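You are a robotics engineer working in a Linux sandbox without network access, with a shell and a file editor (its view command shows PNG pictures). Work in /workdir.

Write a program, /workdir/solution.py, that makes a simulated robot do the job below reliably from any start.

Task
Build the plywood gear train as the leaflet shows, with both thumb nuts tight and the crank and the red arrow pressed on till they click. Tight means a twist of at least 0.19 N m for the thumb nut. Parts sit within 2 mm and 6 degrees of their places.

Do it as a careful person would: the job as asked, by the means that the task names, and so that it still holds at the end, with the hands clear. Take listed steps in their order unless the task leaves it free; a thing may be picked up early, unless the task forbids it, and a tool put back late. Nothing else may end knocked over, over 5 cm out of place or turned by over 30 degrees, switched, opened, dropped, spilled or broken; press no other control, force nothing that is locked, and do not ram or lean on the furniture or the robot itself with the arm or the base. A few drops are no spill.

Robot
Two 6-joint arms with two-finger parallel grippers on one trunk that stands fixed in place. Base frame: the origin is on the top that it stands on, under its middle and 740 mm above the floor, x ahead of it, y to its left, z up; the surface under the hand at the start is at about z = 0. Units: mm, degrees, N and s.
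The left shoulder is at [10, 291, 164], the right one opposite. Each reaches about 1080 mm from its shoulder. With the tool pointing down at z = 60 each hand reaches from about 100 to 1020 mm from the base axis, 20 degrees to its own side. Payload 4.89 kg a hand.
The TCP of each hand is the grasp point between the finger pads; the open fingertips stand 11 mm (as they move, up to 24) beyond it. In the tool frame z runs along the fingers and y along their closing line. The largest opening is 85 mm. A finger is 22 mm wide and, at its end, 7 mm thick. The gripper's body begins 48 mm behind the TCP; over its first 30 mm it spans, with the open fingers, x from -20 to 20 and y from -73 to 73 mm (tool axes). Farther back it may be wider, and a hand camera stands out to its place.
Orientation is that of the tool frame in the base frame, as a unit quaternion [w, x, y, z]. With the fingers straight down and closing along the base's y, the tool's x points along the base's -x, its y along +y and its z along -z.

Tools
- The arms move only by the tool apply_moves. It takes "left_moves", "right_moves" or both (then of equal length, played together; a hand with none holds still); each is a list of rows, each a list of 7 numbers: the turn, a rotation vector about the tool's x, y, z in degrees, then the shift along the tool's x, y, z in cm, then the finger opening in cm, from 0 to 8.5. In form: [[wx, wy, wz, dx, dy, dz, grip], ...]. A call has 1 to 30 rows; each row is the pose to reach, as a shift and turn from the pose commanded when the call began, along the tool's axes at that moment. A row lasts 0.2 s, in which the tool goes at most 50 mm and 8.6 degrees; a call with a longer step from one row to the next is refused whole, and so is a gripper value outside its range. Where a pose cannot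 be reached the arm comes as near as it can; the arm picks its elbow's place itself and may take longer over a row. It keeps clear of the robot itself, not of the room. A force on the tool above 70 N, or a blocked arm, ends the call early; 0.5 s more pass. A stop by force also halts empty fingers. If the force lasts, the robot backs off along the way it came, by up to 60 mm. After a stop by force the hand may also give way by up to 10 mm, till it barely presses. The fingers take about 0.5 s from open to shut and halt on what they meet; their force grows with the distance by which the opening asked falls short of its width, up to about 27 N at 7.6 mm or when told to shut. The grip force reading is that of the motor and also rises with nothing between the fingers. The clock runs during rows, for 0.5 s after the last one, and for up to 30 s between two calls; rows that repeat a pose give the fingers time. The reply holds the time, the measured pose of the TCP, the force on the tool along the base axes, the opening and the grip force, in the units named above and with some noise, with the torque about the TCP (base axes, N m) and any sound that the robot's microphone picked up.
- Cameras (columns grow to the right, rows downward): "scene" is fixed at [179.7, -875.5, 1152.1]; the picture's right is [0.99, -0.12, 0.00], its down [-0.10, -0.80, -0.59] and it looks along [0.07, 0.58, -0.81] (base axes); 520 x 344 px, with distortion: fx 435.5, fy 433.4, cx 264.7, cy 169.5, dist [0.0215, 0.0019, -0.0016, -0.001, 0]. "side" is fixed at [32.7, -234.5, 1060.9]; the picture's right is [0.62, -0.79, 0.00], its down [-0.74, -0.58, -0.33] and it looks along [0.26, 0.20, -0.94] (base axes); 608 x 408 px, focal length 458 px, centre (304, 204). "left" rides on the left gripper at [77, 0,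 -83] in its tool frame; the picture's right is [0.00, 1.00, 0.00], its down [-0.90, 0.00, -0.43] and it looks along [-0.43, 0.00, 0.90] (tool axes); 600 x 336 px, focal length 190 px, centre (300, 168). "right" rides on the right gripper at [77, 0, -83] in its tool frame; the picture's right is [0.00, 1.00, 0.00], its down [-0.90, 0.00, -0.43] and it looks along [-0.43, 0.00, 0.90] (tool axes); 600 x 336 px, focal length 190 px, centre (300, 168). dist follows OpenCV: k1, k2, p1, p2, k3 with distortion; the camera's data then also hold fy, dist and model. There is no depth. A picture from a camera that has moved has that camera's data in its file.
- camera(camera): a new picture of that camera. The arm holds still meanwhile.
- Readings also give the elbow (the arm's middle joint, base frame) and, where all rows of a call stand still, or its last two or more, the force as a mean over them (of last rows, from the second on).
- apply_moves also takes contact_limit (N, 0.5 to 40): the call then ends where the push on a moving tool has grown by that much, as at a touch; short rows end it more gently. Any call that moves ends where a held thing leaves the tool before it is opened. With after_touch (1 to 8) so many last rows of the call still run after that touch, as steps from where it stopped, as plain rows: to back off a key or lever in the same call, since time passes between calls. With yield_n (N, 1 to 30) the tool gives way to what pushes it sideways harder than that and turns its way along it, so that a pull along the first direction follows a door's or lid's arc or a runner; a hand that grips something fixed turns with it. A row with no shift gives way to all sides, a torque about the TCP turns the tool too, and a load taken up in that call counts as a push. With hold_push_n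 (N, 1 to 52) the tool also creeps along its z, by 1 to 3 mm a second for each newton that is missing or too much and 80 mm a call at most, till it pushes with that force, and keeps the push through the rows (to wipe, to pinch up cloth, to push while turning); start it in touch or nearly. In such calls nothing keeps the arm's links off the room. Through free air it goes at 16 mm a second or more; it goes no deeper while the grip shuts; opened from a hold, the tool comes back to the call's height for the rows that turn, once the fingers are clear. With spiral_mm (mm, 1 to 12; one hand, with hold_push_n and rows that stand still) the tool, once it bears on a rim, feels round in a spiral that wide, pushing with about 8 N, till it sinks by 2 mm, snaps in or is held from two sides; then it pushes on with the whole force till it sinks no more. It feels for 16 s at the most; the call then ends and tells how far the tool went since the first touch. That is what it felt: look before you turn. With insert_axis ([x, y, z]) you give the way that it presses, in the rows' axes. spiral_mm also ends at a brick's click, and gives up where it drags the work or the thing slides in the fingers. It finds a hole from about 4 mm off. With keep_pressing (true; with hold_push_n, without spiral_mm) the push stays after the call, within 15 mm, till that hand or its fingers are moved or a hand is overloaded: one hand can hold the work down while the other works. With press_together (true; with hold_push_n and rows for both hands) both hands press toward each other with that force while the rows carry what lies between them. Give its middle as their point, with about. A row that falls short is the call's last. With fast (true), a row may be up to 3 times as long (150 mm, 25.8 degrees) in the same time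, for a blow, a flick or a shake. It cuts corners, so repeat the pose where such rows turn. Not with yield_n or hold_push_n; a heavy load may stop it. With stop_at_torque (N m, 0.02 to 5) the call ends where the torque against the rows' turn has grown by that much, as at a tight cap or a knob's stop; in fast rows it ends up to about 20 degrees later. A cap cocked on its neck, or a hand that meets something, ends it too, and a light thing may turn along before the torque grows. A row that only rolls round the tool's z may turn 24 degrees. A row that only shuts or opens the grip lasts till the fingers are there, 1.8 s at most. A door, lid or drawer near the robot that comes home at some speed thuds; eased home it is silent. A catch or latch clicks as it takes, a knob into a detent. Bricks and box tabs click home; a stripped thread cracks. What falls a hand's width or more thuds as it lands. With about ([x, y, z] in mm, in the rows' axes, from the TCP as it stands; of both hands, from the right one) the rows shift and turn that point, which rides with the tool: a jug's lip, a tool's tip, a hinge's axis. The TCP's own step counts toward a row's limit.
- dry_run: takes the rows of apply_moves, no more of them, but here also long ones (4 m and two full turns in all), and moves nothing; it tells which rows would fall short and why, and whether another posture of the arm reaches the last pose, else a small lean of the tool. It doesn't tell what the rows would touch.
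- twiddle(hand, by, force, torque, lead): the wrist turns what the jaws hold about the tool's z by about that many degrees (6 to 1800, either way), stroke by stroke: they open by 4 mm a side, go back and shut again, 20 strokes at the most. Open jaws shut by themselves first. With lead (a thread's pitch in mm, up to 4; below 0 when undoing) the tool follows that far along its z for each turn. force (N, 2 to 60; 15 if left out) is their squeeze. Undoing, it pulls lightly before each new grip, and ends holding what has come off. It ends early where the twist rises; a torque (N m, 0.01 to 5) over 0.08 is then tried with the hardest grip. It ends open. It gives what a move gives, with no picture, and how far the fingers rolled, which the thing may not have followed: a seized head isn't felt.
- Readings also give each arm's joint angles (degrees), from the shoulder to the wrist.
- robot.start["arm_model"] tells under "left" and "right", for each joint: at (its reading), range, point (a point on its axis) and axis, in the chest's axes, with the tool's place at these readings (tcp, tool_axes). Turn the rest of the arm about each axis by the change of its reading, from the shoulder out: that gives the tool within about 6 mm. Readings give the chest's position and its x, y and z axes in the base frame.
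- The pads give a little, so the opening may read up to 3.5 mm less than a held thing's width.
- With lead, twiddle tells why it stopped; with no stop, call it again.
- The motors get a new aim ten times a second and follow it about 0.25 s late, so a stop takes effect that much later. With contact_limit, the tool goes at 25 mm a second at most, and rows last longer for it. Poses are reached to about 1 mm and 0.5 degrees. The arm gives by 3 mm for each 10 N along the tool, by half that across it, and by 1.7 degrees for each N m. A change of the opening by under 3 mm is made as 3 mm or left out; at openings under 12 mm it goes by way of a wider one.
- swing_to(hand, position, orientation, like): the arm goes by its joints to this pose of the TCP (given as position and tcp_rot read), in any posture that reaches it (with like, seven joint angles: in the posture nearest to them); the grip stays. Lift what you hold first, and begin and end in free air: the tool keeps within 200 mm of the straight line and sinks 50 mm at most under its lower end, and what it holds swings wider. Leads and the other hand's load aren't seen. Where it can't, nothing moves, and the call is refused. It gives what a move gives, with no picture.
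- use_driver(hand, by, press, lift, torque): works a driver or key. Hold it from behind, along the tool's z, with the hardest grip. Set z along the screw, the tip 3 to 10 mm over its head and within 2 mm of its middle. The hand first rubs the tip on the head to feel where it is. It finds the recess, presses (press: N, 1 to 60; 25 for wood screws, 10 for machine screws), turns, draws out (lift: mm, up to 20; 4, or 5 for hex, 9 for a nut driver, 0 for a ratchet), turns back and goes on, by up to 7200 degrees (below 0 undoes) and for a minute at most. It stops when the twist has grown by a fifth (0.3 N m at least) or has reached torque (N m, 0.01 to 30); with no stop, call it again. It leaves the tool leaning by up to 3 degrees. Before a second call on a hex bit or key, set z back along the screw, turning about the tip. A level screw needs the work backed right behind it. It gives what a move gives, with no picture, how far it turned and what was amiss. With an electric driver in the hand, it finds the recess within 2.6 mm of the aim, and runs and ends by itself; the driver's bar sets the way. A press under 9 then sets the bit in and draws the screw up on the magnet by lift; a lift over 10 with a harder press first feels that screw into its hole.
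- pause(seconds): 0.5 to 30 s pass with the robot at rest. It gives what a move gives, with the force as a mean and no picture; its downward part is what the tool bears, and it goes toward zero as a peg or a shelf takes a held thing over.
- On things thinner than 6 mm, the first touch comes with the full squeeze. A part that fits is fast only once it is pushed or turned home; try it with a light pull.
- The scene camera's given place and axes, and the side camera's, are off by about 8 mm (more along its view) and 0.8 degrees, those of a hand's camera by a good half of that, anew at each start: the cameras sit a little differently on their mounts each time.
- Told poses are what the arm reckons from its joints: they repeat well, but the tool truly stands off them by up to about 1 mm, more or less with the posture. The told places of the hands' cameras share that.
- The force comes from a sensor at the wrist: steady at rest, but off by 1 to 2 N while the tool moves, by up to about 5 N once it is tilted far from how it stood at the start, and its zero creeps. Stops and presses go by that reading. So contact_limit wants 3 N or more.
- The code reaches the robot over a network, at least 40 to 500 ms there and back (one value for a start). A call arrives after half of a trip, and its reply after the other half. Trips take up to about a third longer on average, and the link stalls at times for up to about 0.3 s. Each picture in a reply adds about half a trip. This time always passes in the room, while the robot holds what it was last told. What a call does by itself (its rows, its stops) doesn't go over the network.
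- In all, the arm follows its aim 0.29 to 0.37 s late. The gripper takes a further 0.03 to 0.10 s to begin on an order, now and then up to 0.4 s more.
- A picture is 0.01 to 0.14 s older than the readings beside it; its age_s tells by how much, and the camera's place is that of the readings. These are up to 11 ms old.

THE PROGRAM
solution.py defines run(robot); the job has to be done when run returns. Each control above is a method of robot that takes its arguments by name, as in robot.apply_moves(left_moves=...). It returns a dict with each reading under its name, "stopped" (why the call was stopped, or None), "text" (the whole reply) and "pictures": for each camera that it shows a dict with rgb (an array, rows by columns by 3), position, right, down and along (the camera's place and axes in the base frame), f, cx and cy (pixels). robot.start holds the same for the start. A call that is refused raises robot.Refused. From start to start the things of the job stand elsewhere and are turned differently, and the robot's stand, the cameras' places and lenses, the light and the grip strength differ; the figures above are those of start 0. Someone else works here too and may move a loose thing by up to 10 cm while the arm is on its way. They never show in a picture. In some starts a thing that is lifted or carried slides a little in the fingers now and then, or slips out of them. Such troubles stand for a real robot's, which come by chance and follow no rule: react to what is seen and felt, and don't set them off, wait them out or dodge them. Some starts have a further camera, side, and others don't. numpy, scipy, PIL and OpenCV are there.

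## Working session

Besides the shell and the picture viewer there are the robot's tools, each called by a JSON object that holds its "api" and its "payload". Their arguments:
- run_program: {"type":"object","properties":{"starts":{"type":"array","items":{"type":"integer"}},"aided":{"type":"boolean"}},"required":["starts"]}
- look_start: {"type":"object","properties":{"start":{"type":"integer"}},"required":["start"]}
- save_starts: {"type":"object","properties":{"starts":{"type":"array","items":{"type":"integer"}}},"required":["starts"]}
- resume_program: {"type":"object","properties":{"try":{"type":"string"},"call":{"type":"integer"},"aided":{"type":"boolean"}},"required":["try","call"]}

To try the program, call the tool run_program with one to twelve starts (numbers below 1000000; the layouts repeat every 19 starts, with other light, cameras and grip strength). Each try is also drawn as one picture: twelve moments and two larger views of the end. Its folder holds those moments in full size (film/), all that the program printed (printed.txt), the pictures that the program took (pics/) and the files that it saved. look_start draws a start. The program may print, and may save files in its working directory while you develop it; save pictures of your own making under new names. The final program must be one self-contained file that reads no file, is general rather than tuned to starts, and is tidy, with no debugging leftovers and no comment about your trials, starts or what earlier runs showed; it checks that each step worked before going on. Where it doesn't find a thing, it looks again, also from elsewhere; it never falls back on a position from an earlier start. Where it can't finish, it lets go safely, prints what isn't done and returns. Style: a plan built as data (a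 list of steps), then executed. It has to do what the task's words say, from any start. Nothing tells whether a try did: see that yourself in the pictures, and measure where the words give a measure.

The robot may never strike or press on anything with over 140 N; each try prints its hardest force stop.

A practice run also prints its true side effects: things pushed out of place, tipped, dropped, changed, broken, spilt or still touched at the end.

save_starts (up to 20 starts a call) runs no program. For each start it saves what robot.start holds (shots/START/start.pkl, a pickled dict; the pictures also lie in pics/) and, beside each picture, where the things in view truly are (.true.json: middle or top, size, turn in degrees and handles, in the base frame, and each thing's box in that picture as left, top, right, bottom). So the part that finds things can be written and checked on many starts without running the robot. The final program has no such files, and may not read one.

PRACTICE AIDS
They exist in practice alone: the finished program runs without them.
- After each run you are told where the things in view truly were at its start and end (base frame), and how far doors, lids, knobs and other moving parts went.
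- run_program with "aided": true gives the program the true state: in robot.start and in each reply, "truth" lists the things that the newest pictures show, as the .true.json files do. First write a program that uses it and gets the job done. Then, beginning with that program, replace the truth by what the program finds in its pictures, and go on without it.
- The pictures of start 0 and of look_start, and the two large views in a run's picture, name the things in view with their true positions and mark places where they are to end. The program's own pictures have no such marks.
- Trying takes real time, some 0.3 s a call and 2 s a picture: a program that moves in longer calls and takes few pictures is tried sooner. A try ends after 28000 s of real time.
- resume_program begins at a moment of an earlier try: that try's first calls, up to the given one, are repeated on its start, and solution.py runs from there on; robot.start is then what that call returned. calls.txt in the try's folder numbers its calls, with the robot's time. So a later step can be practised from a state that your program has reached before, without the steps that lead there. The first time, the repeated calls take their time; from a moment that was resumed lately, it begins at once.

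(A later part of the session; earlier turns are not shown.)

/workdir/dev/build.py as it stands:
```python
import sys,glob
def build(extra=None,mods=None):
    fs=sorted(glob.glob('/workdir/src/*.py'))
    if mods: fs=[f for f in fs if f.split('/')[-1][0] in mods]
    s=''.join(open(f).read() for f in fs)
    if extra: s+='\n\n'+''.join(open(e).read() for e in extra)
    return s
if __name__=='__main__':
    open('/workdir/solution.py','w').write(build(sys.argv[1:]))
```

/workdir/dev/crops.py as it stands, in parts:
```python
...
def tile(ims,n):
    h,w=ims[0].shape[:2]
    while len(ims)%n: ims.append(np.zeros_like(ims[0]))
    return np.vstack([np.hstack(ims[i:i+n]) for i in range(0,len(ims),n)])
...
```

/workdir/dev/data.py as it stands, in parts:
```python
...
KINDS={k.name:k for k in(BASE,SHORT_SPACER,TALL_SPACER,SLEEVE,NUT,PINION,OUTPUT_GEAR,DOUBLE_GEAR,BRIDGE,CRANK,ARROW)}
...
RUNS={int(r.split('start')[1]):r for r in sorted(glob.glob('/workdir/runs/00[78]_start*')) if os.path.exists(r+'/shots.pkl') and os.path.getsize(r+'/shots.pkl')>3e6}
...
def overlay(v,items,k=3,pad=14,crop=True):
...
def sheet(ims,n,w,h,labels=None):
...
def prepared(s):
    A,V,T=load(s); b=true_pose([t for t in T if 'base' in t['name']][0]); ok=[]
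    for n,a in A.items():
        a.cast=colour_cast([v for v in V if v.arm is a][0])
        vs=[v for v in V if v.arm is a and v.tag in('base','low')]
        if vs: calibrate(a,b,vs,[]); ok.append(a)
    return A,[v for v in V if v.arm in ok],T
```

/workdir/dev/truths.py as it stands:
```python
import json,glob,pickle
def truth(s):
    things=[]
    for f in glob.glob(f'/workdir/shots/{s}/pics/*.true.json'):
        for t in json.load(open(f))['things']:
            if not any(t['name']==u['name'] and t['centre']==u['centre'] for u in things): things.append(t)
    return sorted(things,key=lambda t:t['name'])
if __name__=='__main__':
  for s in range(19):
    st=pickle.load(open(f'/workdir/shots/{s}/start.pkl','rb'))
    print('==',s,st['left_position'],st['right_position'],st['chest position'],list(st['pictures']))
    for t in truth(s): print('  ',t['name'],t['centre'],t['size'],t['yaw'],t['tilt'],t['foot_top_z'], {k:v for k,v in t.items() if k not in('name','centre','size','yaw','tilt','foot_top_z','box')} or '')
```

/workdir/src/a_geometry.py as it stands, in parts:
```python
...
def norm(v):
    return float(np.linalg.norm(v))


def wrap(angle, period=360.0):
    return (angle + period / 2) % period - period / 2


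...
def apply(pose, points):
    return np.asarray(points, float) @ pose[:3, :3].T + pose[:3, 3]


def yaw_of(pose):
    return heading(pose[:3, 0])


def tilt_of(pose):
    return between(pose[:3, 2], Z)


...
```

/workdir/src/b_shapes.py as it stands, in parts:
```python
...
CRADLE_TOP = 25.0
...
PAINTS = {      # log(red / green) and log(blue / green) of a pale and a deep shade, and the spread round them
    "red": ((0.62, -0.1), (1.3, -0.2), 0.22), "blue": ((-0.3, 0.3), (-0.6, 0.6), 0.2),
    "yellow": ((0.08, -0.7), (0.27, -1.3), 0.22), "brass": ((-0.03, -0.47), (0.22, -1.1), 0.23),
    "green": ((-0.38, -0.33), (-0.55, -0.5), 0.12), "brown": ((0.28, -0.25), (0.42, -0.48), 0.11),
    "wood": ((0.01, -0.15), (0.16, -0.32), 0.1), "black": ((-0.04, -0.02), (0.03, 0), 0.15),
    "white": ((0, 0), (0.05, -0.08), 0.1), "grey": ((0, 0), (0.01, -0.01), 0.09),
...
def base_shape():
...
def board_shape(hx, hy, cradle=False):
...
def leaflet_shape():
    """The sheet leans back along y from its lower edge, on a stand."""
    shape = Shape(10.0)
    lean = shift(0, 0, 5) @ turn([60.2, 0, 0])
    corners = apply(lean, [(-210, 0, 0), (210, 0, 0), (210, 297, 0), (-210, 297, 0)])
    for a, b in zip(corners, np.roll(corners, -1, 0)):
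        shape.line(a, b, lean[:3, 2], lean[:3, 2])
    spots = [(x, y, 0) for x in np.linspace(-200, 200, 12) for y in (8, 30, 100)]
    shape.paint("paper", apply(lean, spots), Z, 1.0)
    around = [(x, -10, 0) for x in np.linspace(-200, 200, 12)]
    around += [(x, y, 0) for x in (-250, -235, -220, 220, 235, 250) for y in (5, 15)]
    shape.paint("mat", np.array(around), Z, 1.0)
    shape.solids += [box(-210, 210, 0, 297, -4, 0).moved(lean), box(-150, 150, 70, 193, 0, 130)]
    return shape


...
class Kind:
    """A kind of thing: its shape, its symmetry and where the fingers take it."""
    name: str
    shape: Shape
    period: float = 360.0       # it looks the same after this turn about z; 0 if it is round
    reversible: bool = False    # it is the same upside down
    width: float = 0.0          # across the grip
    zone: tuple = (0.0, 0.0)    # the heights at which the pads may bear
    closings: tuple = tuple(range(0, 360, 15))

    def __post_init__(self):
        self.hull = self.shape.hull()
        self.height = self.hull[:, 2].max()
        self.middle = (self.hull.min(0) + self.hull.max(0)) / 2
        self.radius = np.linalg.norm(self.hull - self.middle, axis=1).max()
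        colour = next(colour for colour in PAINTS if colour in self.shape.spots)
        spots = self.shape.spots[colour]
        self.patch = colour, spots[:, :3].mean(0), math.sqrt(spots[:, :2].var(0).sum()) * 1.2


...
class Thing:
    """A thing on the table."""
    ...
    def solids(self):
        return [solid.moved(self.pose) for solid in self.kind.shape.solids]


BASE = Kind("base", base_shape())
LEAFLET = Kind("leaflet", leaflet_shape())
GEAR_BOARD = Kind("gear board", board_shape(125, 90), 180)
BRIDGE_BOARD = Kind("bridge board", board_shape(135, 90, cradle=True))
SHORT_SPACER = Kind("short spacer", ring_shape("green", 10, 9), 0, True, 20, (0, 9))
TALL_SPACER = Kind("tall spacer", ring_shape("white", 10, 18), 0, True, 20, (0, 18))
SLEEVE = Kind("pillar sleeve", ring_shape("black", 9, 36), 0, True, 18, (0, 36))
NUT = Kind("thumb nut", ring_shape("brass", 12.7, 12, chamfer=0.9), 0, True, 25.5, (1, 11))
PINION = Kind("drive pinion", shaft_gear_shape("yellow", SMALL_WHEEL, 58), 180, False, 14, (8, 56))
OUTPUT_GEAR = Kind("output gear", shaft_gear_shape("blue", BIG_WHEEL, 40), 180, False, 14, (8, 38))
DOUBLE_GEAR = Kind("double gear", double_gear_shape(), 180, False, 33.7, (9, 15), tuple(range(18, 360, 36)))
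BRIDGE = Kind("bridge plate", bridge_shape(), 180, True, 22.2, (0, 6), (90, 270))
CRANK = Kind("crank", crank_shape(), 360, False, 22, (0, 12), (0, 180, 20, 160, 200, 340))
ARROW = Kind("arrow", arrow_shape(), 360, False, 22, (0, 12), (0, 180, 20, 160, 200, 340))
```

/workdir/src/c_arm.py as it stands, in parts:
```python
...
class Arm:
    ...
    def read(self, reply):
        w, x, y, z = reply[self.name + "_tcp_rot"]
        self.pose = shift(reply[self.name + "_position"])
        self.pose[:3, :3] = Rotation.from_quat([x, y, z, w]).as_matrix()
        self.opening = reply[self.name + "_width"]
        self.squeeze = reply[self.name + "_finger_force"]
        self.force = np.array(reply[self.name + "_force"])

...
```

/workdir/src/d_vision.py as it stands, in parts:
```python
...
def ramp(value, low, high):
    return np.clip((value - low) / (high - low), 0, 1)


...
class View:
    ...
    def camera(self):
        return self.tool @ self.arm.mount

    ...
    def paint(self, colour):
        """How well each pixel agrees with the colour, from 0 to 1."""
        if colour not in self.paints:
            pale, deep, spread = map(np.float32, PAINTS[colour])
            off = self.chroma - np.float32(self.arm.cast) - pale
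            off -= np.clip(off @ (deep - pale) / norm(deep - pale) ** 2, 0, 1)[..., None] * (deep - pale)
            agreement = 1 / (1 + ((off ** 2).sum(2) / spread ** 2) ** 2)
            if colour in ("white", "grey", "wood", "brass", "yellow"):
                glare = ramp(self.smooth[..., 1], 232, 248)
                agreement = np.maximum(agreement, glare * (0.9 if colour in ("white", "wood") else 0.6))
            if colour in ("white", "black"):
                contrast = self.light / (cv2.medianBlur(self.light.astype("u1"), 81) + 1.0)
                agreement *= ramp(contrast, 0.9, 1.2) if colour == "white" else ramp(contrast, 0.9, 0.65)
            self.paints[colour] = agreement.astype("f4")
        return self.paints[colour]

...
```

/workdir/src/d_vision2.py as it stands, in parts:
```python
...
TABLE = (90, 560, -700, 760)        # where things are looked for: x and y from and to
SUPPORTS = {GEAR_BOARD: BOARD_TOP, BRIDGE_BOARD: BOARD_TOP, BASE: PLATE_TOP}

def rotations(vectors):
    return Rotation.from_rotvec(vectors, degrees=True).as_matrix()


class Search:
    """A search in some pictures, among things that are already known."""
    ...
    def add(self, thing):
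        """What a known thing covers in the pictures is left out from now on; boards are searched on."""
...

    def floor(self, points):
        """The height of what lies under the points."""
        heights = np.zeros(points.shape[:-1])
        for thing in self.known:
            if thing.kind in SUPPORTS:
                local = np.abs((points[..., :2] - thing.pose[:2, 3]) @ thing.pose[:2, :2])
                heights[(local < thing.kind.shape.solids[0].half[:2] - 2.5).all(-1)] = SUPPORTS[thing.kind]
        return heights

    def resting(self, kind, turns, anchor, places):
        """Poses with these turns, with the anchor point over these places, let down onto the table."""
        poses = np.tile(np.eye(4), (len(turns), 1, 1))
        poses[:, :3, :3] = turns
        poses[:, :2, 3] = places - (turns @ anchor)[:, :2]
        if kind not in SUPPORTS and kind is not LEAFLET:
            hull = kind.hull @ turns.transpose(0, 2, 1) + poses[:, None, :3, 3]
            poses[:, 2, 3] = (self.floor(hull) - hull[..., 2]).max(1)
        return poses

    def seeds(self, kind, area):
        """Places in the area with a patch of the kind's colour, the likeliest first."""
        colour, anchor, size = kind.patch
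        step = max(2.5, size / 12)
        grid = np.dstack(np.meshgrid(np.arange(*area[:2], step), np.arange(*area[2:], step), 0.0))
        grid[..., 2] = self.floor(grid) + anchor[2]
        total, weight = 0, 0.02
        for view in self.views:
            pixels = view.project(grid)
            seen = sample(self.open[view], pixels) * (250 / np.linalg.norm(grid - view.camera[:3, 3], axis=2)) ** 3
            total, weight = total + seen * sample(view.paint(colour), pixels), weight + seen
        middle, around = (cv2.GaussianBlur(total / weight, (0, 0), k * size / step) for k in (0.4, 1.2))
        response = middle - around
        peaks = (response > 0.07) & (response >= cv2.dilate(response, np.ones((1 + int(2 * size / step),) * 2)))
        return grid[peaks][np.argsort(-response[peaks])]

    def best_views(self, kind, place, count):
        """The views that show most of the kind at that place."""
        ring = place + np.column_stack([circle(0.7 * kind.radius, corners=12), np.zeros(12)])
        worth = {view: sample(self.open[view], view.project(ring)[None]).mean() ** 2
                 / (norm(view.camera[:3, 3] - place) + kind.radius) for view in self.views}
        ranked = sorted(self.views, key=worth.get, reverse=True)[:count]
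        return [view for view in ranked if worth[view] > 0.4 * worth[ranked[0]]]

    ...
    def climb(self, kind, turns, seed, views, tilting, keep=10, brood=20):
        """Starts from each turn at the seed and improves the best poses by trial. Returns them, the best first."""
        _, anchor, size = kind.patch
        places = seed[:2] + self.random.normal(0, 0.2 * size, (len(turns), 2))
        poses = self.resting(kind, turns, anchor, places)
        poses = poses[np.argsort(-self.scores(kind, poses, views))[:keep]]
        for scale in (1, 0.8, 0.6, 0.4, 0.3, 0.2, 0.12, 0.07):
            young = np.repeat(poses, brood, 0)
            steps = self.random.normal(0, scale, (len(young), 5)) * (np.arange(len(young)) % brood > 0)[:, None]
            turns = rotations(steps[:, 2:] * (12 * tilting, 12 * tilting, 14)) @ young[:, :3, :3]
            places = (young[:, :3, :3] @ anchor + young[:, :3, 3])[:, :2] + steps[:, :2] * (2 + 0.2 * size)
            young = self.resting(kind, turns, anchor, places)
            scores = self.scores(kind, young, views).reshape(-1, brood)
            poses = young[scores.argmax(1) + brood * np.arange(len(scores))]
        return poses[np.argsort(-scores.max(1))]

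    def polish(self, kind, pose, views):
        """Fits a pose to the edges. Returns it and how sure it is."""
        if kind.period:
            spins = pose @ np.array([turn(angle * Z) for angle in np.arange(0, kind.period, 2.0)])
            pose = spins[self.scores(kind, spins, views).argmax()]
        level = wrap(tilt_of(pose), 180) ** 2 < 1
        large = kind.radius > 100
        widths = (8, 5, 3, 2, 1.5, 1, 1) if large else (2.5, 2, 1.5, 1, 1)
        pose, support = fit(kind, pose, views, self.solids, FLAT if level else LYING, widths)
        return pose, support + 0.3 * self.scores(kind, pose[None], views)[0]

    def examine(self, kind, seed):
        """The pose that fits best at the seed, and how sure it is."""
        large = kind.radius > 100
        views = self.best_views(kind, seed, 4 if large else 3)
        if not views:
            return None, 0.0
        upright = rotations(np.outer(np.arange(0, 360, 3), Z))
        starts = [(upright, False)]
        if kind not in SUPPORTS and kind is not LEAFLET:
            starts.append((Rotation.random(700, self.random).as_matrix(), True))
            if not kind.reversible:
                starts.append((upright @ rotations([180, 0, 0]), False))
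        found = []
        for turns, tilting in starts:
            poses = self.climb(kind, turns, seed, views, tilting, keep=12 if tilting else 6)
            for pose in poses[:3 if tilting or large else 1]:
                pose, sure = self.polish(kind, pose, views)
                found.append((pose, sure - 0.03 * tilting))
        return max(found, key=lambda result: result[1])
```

View /workdir/v/a.png

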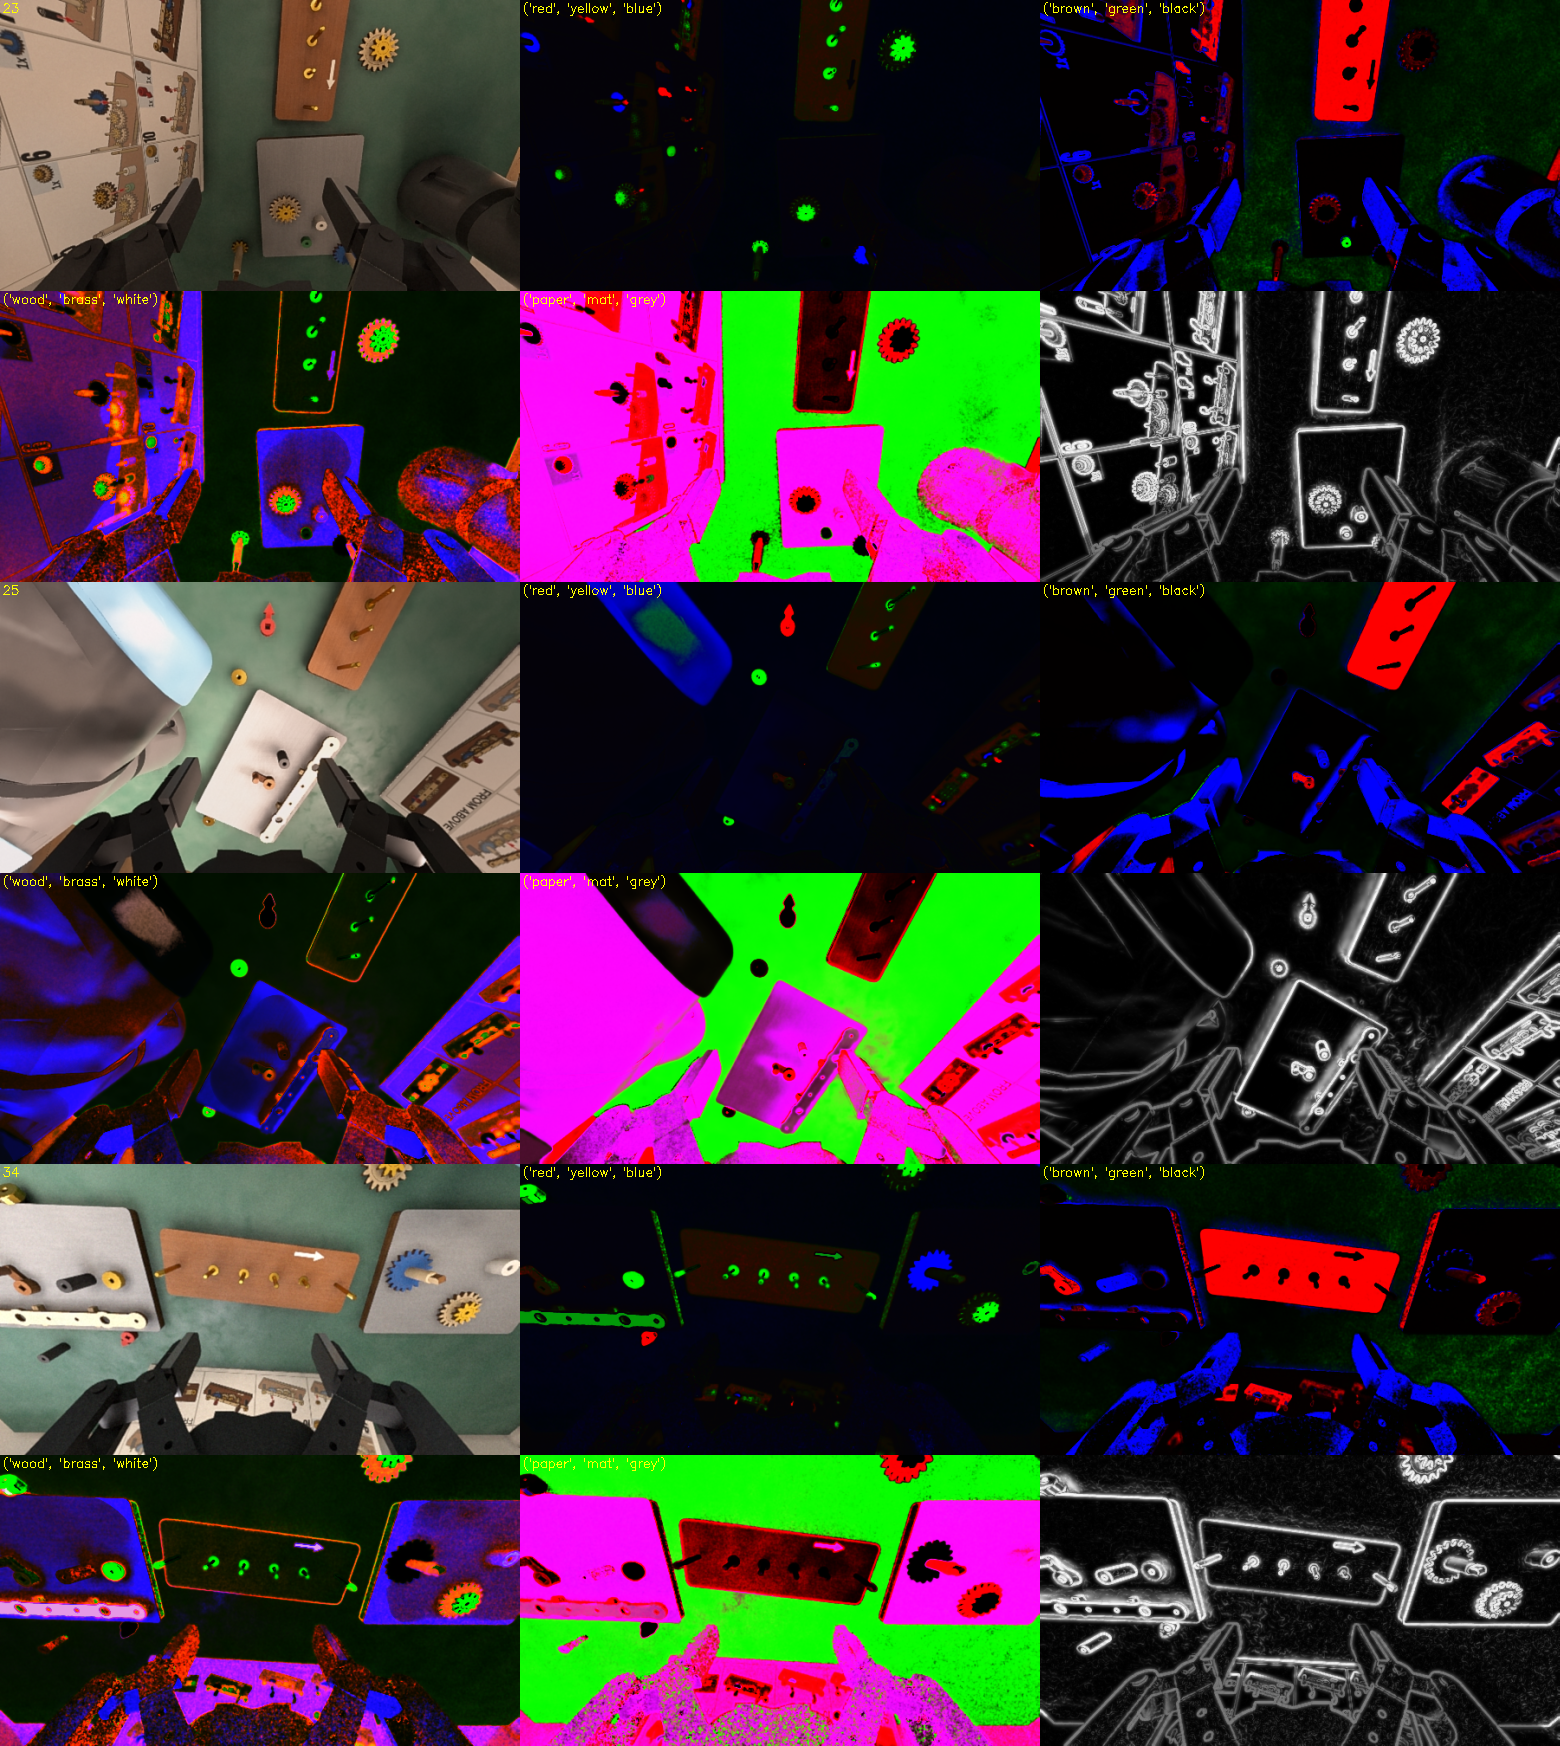

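```bash
cd /workdir; python - <<'E'
v=open('/workdir/src/d_vision.py').read()
v=v.replace('''                contrast = self.light / (cv2.medianBlur(self.light.astype("u1"), 81) + 1.0)
''','''                window = 1 + 2 * round(32 * self.f / max(self.camera[2, 3], 130))
                contrast = self.light / (cv2.medianBlur(self.light.astype("u1"), window) + 1.0)
''').replace("ramp(contrast, 0.9, 1.2)","ramp(contrast, 0.95, 1.2)").replace("ramp(self.smooth[..., 1], 232, 248)","ramp(self.light, 215, 238)")
open('/workdir/src/d_vision.py','w').write(v)
E
cat > dev/c6.py <<'E'
exec(open('/workdir/dev/data.py').read())
import multiprocessing as mp
cv2.setNumThreads(1)
def err(k,pose,T):
    best=None
    for t in T:
        if KINDS[t['name']] is not k: continue
        c=apply(pose,k.middle) if k is not LEAFLET else apply(pose,(0,96.5,133))
        d=norm((c-t['centre'])[:2 if k.radius>100 else 3]); tl=tilt_of(pose); tt=t['tilt']
        if k.reversible: tl,tt=min(tl,180-tl),min(tt,180-tt)
        y=abs(wrap(yaw_of(pose)-t['yaw'],k.period if k is not PINION else 180)) if k.period and tt==0 else 0
        if best is None or d<best[0]: best=(d,abs(tl-tt),y)
    return best or (999,0,0)
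def one(s):
    A,V,T=prepared(s); t0=time.time(); out=[]
    V=[v for v in V if v.tag in('high','base','low')]
    S=Search(V,[]); txt='%d: '%s
    for k,n in((BASE,1),(LEAFLET,1),(BRIDGE_BOARD,1),(GEAR_BOARD,1),(BRIDGE,1),(OUTPUT_GEAR,1),(DOUBLE_GEAR,2),(PINION,1),(ARROW,1),(CRANK,1),(NUT,2),(SLEEVE,2),(SHORT_SPACER,1),(TALL_SPACER,1)):
        t1=time.time()
        area=TABLE if k is not LEAFLET else (400,640,-400,500)
        R=[]
        for seed in S.seeds(k,area)[:n+2]:
            pose,sure=S.examine(k,seed)
            if pose is not None: R.append((sure,pose,len(R)))
        R.sort(key=lambda r:-r[0]); txt+=k.name.split()[0][:5]+k.name.split()[-1][0]*(' ' in k.name)
        for i,(sure,pose,j) in enumerate(R):
            e=err(k,pose,T); good=e[0]<(4 if k is not LEAFLET else 8) and e[1]<6 and e[2]<4
            if i<n: S.add(Thing(k,pose))
            if i<n or (i==n and sure>.3): txt+=(' %.2f%s'%(sure,'#%d'%j if j>=n else '') if i<n else ' (%.2f)'%sure)+('' if good or (i>=n and e[0]>10) else '!!%.0f,%.0f,%.0f'%e)
        txt+='; '
    return txt+'%.0fs'%(time.time()-t0)
if __name__=='__main__':
    with mp.Pool(2) as P:
        for t in P.imap(one,[int(a) for a in sys.argv[1:]] or sorted(RUNS)): print(t,flush=True)
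E
export OMP_NUM_THREADS=1 OPENBLAS_NUM_THREADS=1; time python dev/c6.py
```

```text
19: base 1.16; leafl 0.72#1!!247,0,121 (0.58); bridgb 1.11#1 (0.92); gearb 1.14 (0.93); bridgp 0.52#1!!4,10,1; outpug 0.54; doublg 0.90#2 0.81#3!!1,0,39; drivep 0.62#2; arrow 0.76; crank 0.65 (0.57); thumbn 0.83 0.69 (0.35); pillas 0.88 0.75; shorts 0.83; talls 0.32#2!!240,76,0; 18s
20: base 1.11; leafl 1.25; bridgb 1.01 (0.86); gearb 1.09#1 (0.99); bridgp 0.44!!9,30,1; outpug 0.40; doublg 0.79#2 0.71#3; drivep 0.53#2; arrow; crank 0.59; thumbn 0.90 0.75; pillas 0.64 0.32#3!!113,55,0; shorts 0.68 (0.53); talls 0.74 (0.35); 14s
22: base 1.13; leafl 0.35!!29,0,125; bridgb 1.24#1 (1.00); gearb 1.25 (1.03); bridgp 0.19!!464,28,5; outpug 0.51; doublg 0.91 0.86; drivep 0.57#2; arrow 0.83; crank 0.75; thumbn 0.78 0.75 (0.33); pillas 0.88 0.75; shorts 0.85; talls 0.39#1!!267,47,0 (0.39); 17s
23: base 1.13; leafl 0.11!!99,0,132; bridgb 1.05#1 (1.01); gearb 1.08 (0.95); bridgp 0.75#1; outpug 0.66 (0.65)!!0,0,80; doublg 0.94 0.91#2; drivep 0.73#1; arrow 0.58; crank 0.60; thumbn 0.77 0.70 (0.35); pillas 0.72 0.67; shorts 0.77; talls 0.31#2!!249,72,0 (0.31); 18s
24: base 1.10; leafl 0.65#1!!13,0,127; bridgb 1.10#1 (0.97); gearb 1.22 (0.88); bridgp 0.96#2 (0.33); outpug 0.61!!0,0,80; doublg 0.84 0.67#2; drivep 0.58#2; arrow 0.71 (0.35); crank 0.54 (0.31); thumbn 0.70 0.68; pillas 0.84 0.68; shorts 0.74; talls 0.28#2!!252,88,0; 18s
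25: base 1.00; leafl 0.52!!112,0,0; bridgb 1.04#1 (0.88); gearb 1.01 (0.90); bridgp 0.14!!197,64,87; outpug 0.40; doublg 0.71 0.70; drivep 0.21#1!!945,10,0; arrow 0.77 (0.38); crank 0.68 (0.39); thumbn 0.71 0.66 (0.30); pillas 0.92 0.59; shorts 0.54; talls 0.68 (0.38); 17s
26: base 1.18 (0.31); leafl 0.67!!180,0,111; bridgb 1.05#1 (0.90); gearb 1.08 (1.04); bridgp 0.18!!443,0,26; outpug 0.37; doublg 0.90 0.76#3; drivep 0.57; arrow 0.75 (0.73); crank 0.69 (0.50); thumbn 0.67 0.22#2!!143,69,0; pillas 0.62#3 0.51!!78,80,0; shorts 0.59; talls 0.31#1!!428,50,0; 13s
28: base 1.09 (0.56); leafl 0.61#1!!260,0,134; bridgb 1.30#1 (0.94); gearb 1.19 (1.06); bridgp 0.91#2; outpug 0.42; doublg 0.69 0.68#2 (0.68); drivep 0.47#1!!0,0,72; arrow 0.85; crank 0.81 (0.32); thumbn 0.90 0.83; pillas 1.04 0.82; shorts 0.65; talls 0.38#2!!598,88,0 (0.30); 18s
30: base 1.13; leafl 0.49!!156,0,91; bridgb 1.15#1!!1,0,180 (0.95); gearb 1.15#2 (0.94); bridgp 0.83#1; outpug 0.37; doublg 0.80#2 0.58#3; drivep 0.52#2; arrow 0.66; crank 0.65; thumbn 0.88 0.78; pillas 0.74 0.65; shorts 0.78; talls 0.34#1!!554,82,0; 17s
31: base 1.21; leafl 0.72!!12,0,0; bridgb 1.23#1 (0.66); gearb 1.09#1!!634,0,7 (0.82); bridgp 0.87; outpug 0.26!!8,15,77; doublg 0.62 0.15#3!!145,79,0; drivep 0.47#1; arrow 0.72; crank 0.70; thumbn 0.75 0.46; pillas 0.90 0.64; shorts 0.76; talls 0.44!!570,83,0; 18s
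34: base 1.25; leafl 0.24!!87,0,151; bridgb 1.16!!1,0,180 (1.06); gearb 1.41 (0.99); bridgp 0.46#2!!4,0,0 (0.43); outpug 0.68; doublg 0.97#2 0.22#3!!198,86,14; drivep 0.25#2!!241,69,0; arrow 0.65; crank 0.65#1!!323,42,98 (0.65); thumbn 0.72 0.45!!1,7,0; pillas 0.85 0.65; shorts 0.96; talls 0.19!!139,79,0; 17s
real	1m41.240s
user	3m11.158s
sys	0m1.572s
```

```bash
cd /workdir; python - <<'E'
s=open('/workdir/src/b_shapes.py').read()
a=s.index('        colour = next(colour for'); b=s.index('\n\n',a)
s=s[:a]+'''        self.colour = next(colour for colour in PAINTS if colour in self.shape.spots)
        spots = self.shape.spots[self.colour]
        self.patch = spots[:, :3]
        self.patch_height = np.average(spots[:, 2], weights=spots[:, 6] * (0.3 + spots[:, 5]).clip(0))
        self.patch_size = 0.55 * math.sqrt(spots[:, 6] @ (0.15 + 0.85 * spots[:, 5]).clip(0))'''+s[b:]
s=s.replace('''apply(lean, spots), Z, 1.0)''','''apply(lean, spots), Z, 400 * 50)''').replace("np.array(around), Z, 1.0)","np.array(around), Z, 400 * 50)")
s=s.replace('''    closings: tuple = tuple(range(0, 360, 15))
''','''    closings: tuple = tuple(range(0, 360, 15))
    yaws: tuple = ()            # of a thing that only ever stands upright, from and to
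''')
s=s.replace('Kind("base", base_shape())','Kind("base", base_shape(), yaws=(0, 360))').replace('leaflet_shape())\nGEAR','leaflet_shape(), yaws=(-115, -65))\nGEAR').replace("board_shape(125, 90), 180)","board_shape(125, 90), 180, yaws=(0, 180))").replace("cradle=True))\nSHORT","cradle=True), 180, yaws=(0, 180))\nSHORT")
open('/workdir/src/b_shapes.py','w').write(s)
v=open('/workdir/src/d_vision2.py').read()
v=v.replace('''    def resting(self, kind, turns, anchor, places):
        """Poses with these turns, with the anchor point over these places, let down onto the table."""
        poses = np.tile(np.eye(4), (len(turns), 1, 1))
        poses[:, :3, :3] = turns
        poses[:, :2, 3] = places - (turns @ anchor)[:, :2]
        if kind not in SUPPORTS and kind is not LEAFLET:
            hull = kind.hull @ turns.transpose(0, 2, 1) + poses[:, None, :3, 3]
            poses[:, 2, 3] = (self.floor(hull) - hull[..., 2]).max(1)
        return poses
''','''    def resting(self, kind, turns, anchors, places):
        """Poses with these turns, with the anchor points over these places, let down onto the table."""
        poses = np.tile(np.eye(4), (len(turns), 1, 1))
        poses[:, :3, :3] = turns
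        poses[:, :2, 3] = places - (turns @ anchors[..., None])[:, :2, 0]
        if not kind.yaws:
            hull = kind.hull @ turns.transpose(0, 2, 1) + poses[:, None, :3, 3]
            poses[:, 2, 3] = (self.floor(kind, hull) - hull[..., 2]).max(1)
        return poses
''')
v=v.replace('''    def floor(self, points):
        """The height of what lies under the points."""''','''    def floor(self, kind, points):
        """The height at which the kind would rest at the points."""''').replace('''                heights[(local < thing.kind.shape.solids[0].half[:2] - 2.5).all(-1)] = SUPPORTS[thing.kind]
''','''                top = CRADLE_TOP if (kind, thing.kind) == (BRIDGE, BRIDGE_BOARD) else SUPPORTS[thing.kind]
                heights[(local < thing.kind.shape.solids[0].half[:2] - 2.5).all(-1)] = top
''')
v=v.replace("        colour, anchor, size = kind.patch\n        step","        colour, size = kind.colour, kind.patch_size\n        step").replace("self.floor(grid) + anchor[2]","self.floor(kind, grid) + kind.patch_height")
v=v.replace('''        return grid[peaks][np.argsort(-response[peaks])]
''','''        peaks &= response > 0.25 * response.max()
        return grid[peaks][np.argsort(-response[peaks])][:10]
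''')
v=v.replace('''        _, anchor, size = kind.patch
        places = seed[:2] + self.random.normal(0, 0.2 * size, (len(turns), 2))
        poses = self.resting(kind, turns, anchor, places)
''','''        anchor, size = kind.patch.mean(0), kind.patch_size
        anchors = anchor + (self.random.choice(kind.patch, len(turns)) - anchor) * self.random.random((len(turns), 1))
        poses = self.resting(kind, turns, anchors, seed[:2])
''')
v=v.replace("steps[:, 2:] * (12 * tilting, 12 * tilting, 14))","steps[:, 2:] * (tilting, tilting, 1) * min(13, 700 / kind.radius))")
v=v.replace('''        if kind.period:
''','''        if kind.period and kind is not LEAFLET:
''')
v=v.replace('''        upright = rotations(np.outer(np.arange(0, 360, 3), Z))
        starts = [(upright, False)]
        if kind not in SUPPORTS and kind is not LEAFLET:
''','''        upright = rotations(np.outer(np.linspace(*kind.yaws or (0, 360), 900 if large else 180), Z))
        starts = [(upright, False)]
        if not kind.yaws:
''')
v+='''
    def find(self, kind, area=TABLE):
        """The likeliest thing of the kind in the area, or None, and how sure that is."""
        best, surest = None, 0.0
        for seed in self.seeds(kind, area):
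            pose, sure = self.examine(kind, seed)
            if sure > surest:
                best, surest = Thing(kind, pose), sure
            if sure > PLAIN and kind.radius < 100:
                break
        return best, surest
'''
v=v.replace("SUPPORTS = {","PLAIN = 0.62                        # how sure a find is that needs no rival\nSUPPORTS = {")
open('/workdir/src/d_vision2.py','w').write(v)
s=open('/workdir/dev/c6.py').read()
a=s.index("        R=[]"); b=s.index("        txt+='; '")
s=s[:a]+'''        txt+=k.name.split()[0][:5]+k.name.split()[-1][0]*(' ' in k.name)
        for i in range(n):
            th,sure=S.find(k,area)
            if th is None: txt+=' none'; continue
            e=err(k,th.pose,T); good=e[0]<(4 if k is not LEAFLET else 8) and e[1]<6 and e[2]<4 or (k is BRIDGE_BOARD and e[0]<4)
            txt+=' %.2f'%sure+('' if good else '!!%.0f,%.0f,%.0f'%e)
            if not good or sure<.45:
                for v in S.best_views(k,th.middle,2): out.append((overlay(v,[(k,th.pose)]),'%d %s %.2f'%(s,k.name,sure)))
            S.add(th)
        if k.radius<100:
            th,sure=S.find(k,area)
            if sure>.35:
                txt+=' (%.2f)'%sure
                for v in S.best_views(k,th.middle,1): out.append((overlay(v,[(k,th.pose)]),'FALSE %d %s %.2f'%(s,k.name,sure)))
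'''+s[b:]
s=s.replace("return txt+'%.0fs'%(time.time()-t0)","return txt+'%.0fs'%(time.time()-t0),out").replace("        for t in P.imap(one,[int(a) for a in sys.argv[1:]] or sorted(RUNS)): print(t,flush=True)","        O=[]\n        for t,o in P.imap(one,[int(a) for a in sys.argv[1:]] or sorted(RUNS)): print(t,flush=True); O+=o\n    cv2.imwrite('/workdir/v/a.png',sheet([o[0] for o in O[:64]],8,200,170,[o[1] for o in O]))")
open('/workdir/dev/c6.py','w').write(s)
E
export OMP_NUM_THREADS=1 OPENBLAS_NUM_THREADS=1; time python dev/c6.py
```

```text
19: base 1.14; leafl 1.08; bridgb 1.12; gearb 1.12; bridgp 0.94; outpug 0.54; doublg 0.83 0.88; drivep 0.61!!1,0,36; arrow 0.76; crank 0.65; thumbn 0.83 0.73; pillas 0.88 0.75; shorts 0.82 (0.48); talls 0.75; 35s
20: base 1.11; leafl 1.01; bridgb 1.01; gearb 1.09; bridgp 0.73; outpug 0.40; doublg 0.79 0.75; drivep 0.53; arrow 0.34!!142,0,72; crank 0.50 (0.37); thumbn 0.91 0.75; pillas 0.77 0.64; shorts 0.68 (0.52); talls 0.74; 39s
22: base 1.16; leafl 1.06; bridgb 1.24; gearb 1.25; bridgp 0.91; outpug 0.52; doublg 0.86 0.91; drivep 0.57; arrow 0.83; crank 0.75; thumbn 0.75 0.83 (0.36); pillas 0.89 0.74; shorts 0.85; talls 0.78; 39s
23: base 1.13; leafl 0.96; bridgb 1.05; gearb 1.03; bridgp 0.85; outpug 0.65!!0,0,80; doublg 0.92 0.91; drivep 0.73; arrow 0.58; crank 0.60; thumbn 0.69 0.77; pillas 0.72 0.67; shorts 0.77; talls 0.74; 41s
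24: base 1.09; leafl 1.00; bridgb 1.10; gearb 1.22; bridgp 0.96; outpug 0.64!!0,0,80; doublg 0.79 0.66; drivep 0.58; arrow 0.71; crank 0.55 (0.37); thumbn 0.69 0.68; pillas 0.88 0.68; shorts 0.74; talls 0.62; 45s
25: base 0.99; leafl 1.27; bridgb 1.04; gearb 1.01; bridgp 0.77; outpug 0.40; doublg 0.68 0.70; drivep 0.58; arrow 0.77; crank 0.68; thumbn 0.78 0.62; pillas 0.93 0.64; shorts 0.54; talls 0.68; 37s
26: base 1.18; leafl 0.96; bridgb 1.05; gearb 1.08; bridgp 0.69; outpug 0.38; doublg 0.90 0.75; drivep 0.57; arrow 0.75; crank 0.69; thumbn 0.66 0.37!!88,52,0 (0.42); pillas 0.94 0.64; shorts 0.59; talls 0.67 (0.38); 42s
28: base 1.14; leafl 0.97; bridgb 1.30; gearb 1.19; bridgp 1.06; outpug 0.43; doublg 0.70 0.68; drivep 0.49; arrow 0.85; crank 0.71; thumbn 0.90 0.83; pillas 1.04 0.81; shorts 0.65; talls 0.63; 38s
30: base 1.13; leafl 1.00; bridgb 1.15; gearb 1.10; bridgp 0.89; outpug 0.37; doublg 0.81 0.63; drivep 0.54; arrow 0.65 (0.39); crank 0.65; thumbn 0.78 0.84; pillas 0.73 0.65 (0.38); shorts 0.79 (0.42); talls 0.69; 40s
31: base 1.21; leafl 0.89; bridgb 1.23; gearb 1.09!!634,0,7; bridgp 0.95; outpug 0.25!!10,9,81; doublg 0.60 0.48!!7,17,59; drivep 0.62!!2,1,72; arrow 0.72 (0.46); crank 0.70; thumbn 0.75 0.46; pillas 0.90 0.64 (0.39); shorts 0.76 (0.37); talls 0.30!!162,52,0; 40s
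34: base 1.25; leafl 1.04; bridgb 1.06; gearb 1.41; bridgp 0.91; outpug 0.68; doublg 0.94 0.88; drivep 0.78; arrow 0.74 (0.35); crank 0.64; thumbn 0.77 0.43!!1,6,0 (0.39); pillas 0.85 0.65; shorts 0.96 (0.59); talls 0.84; 39s
real	4m2.150s
user	7m20.131s
sys	0m1.567s
```

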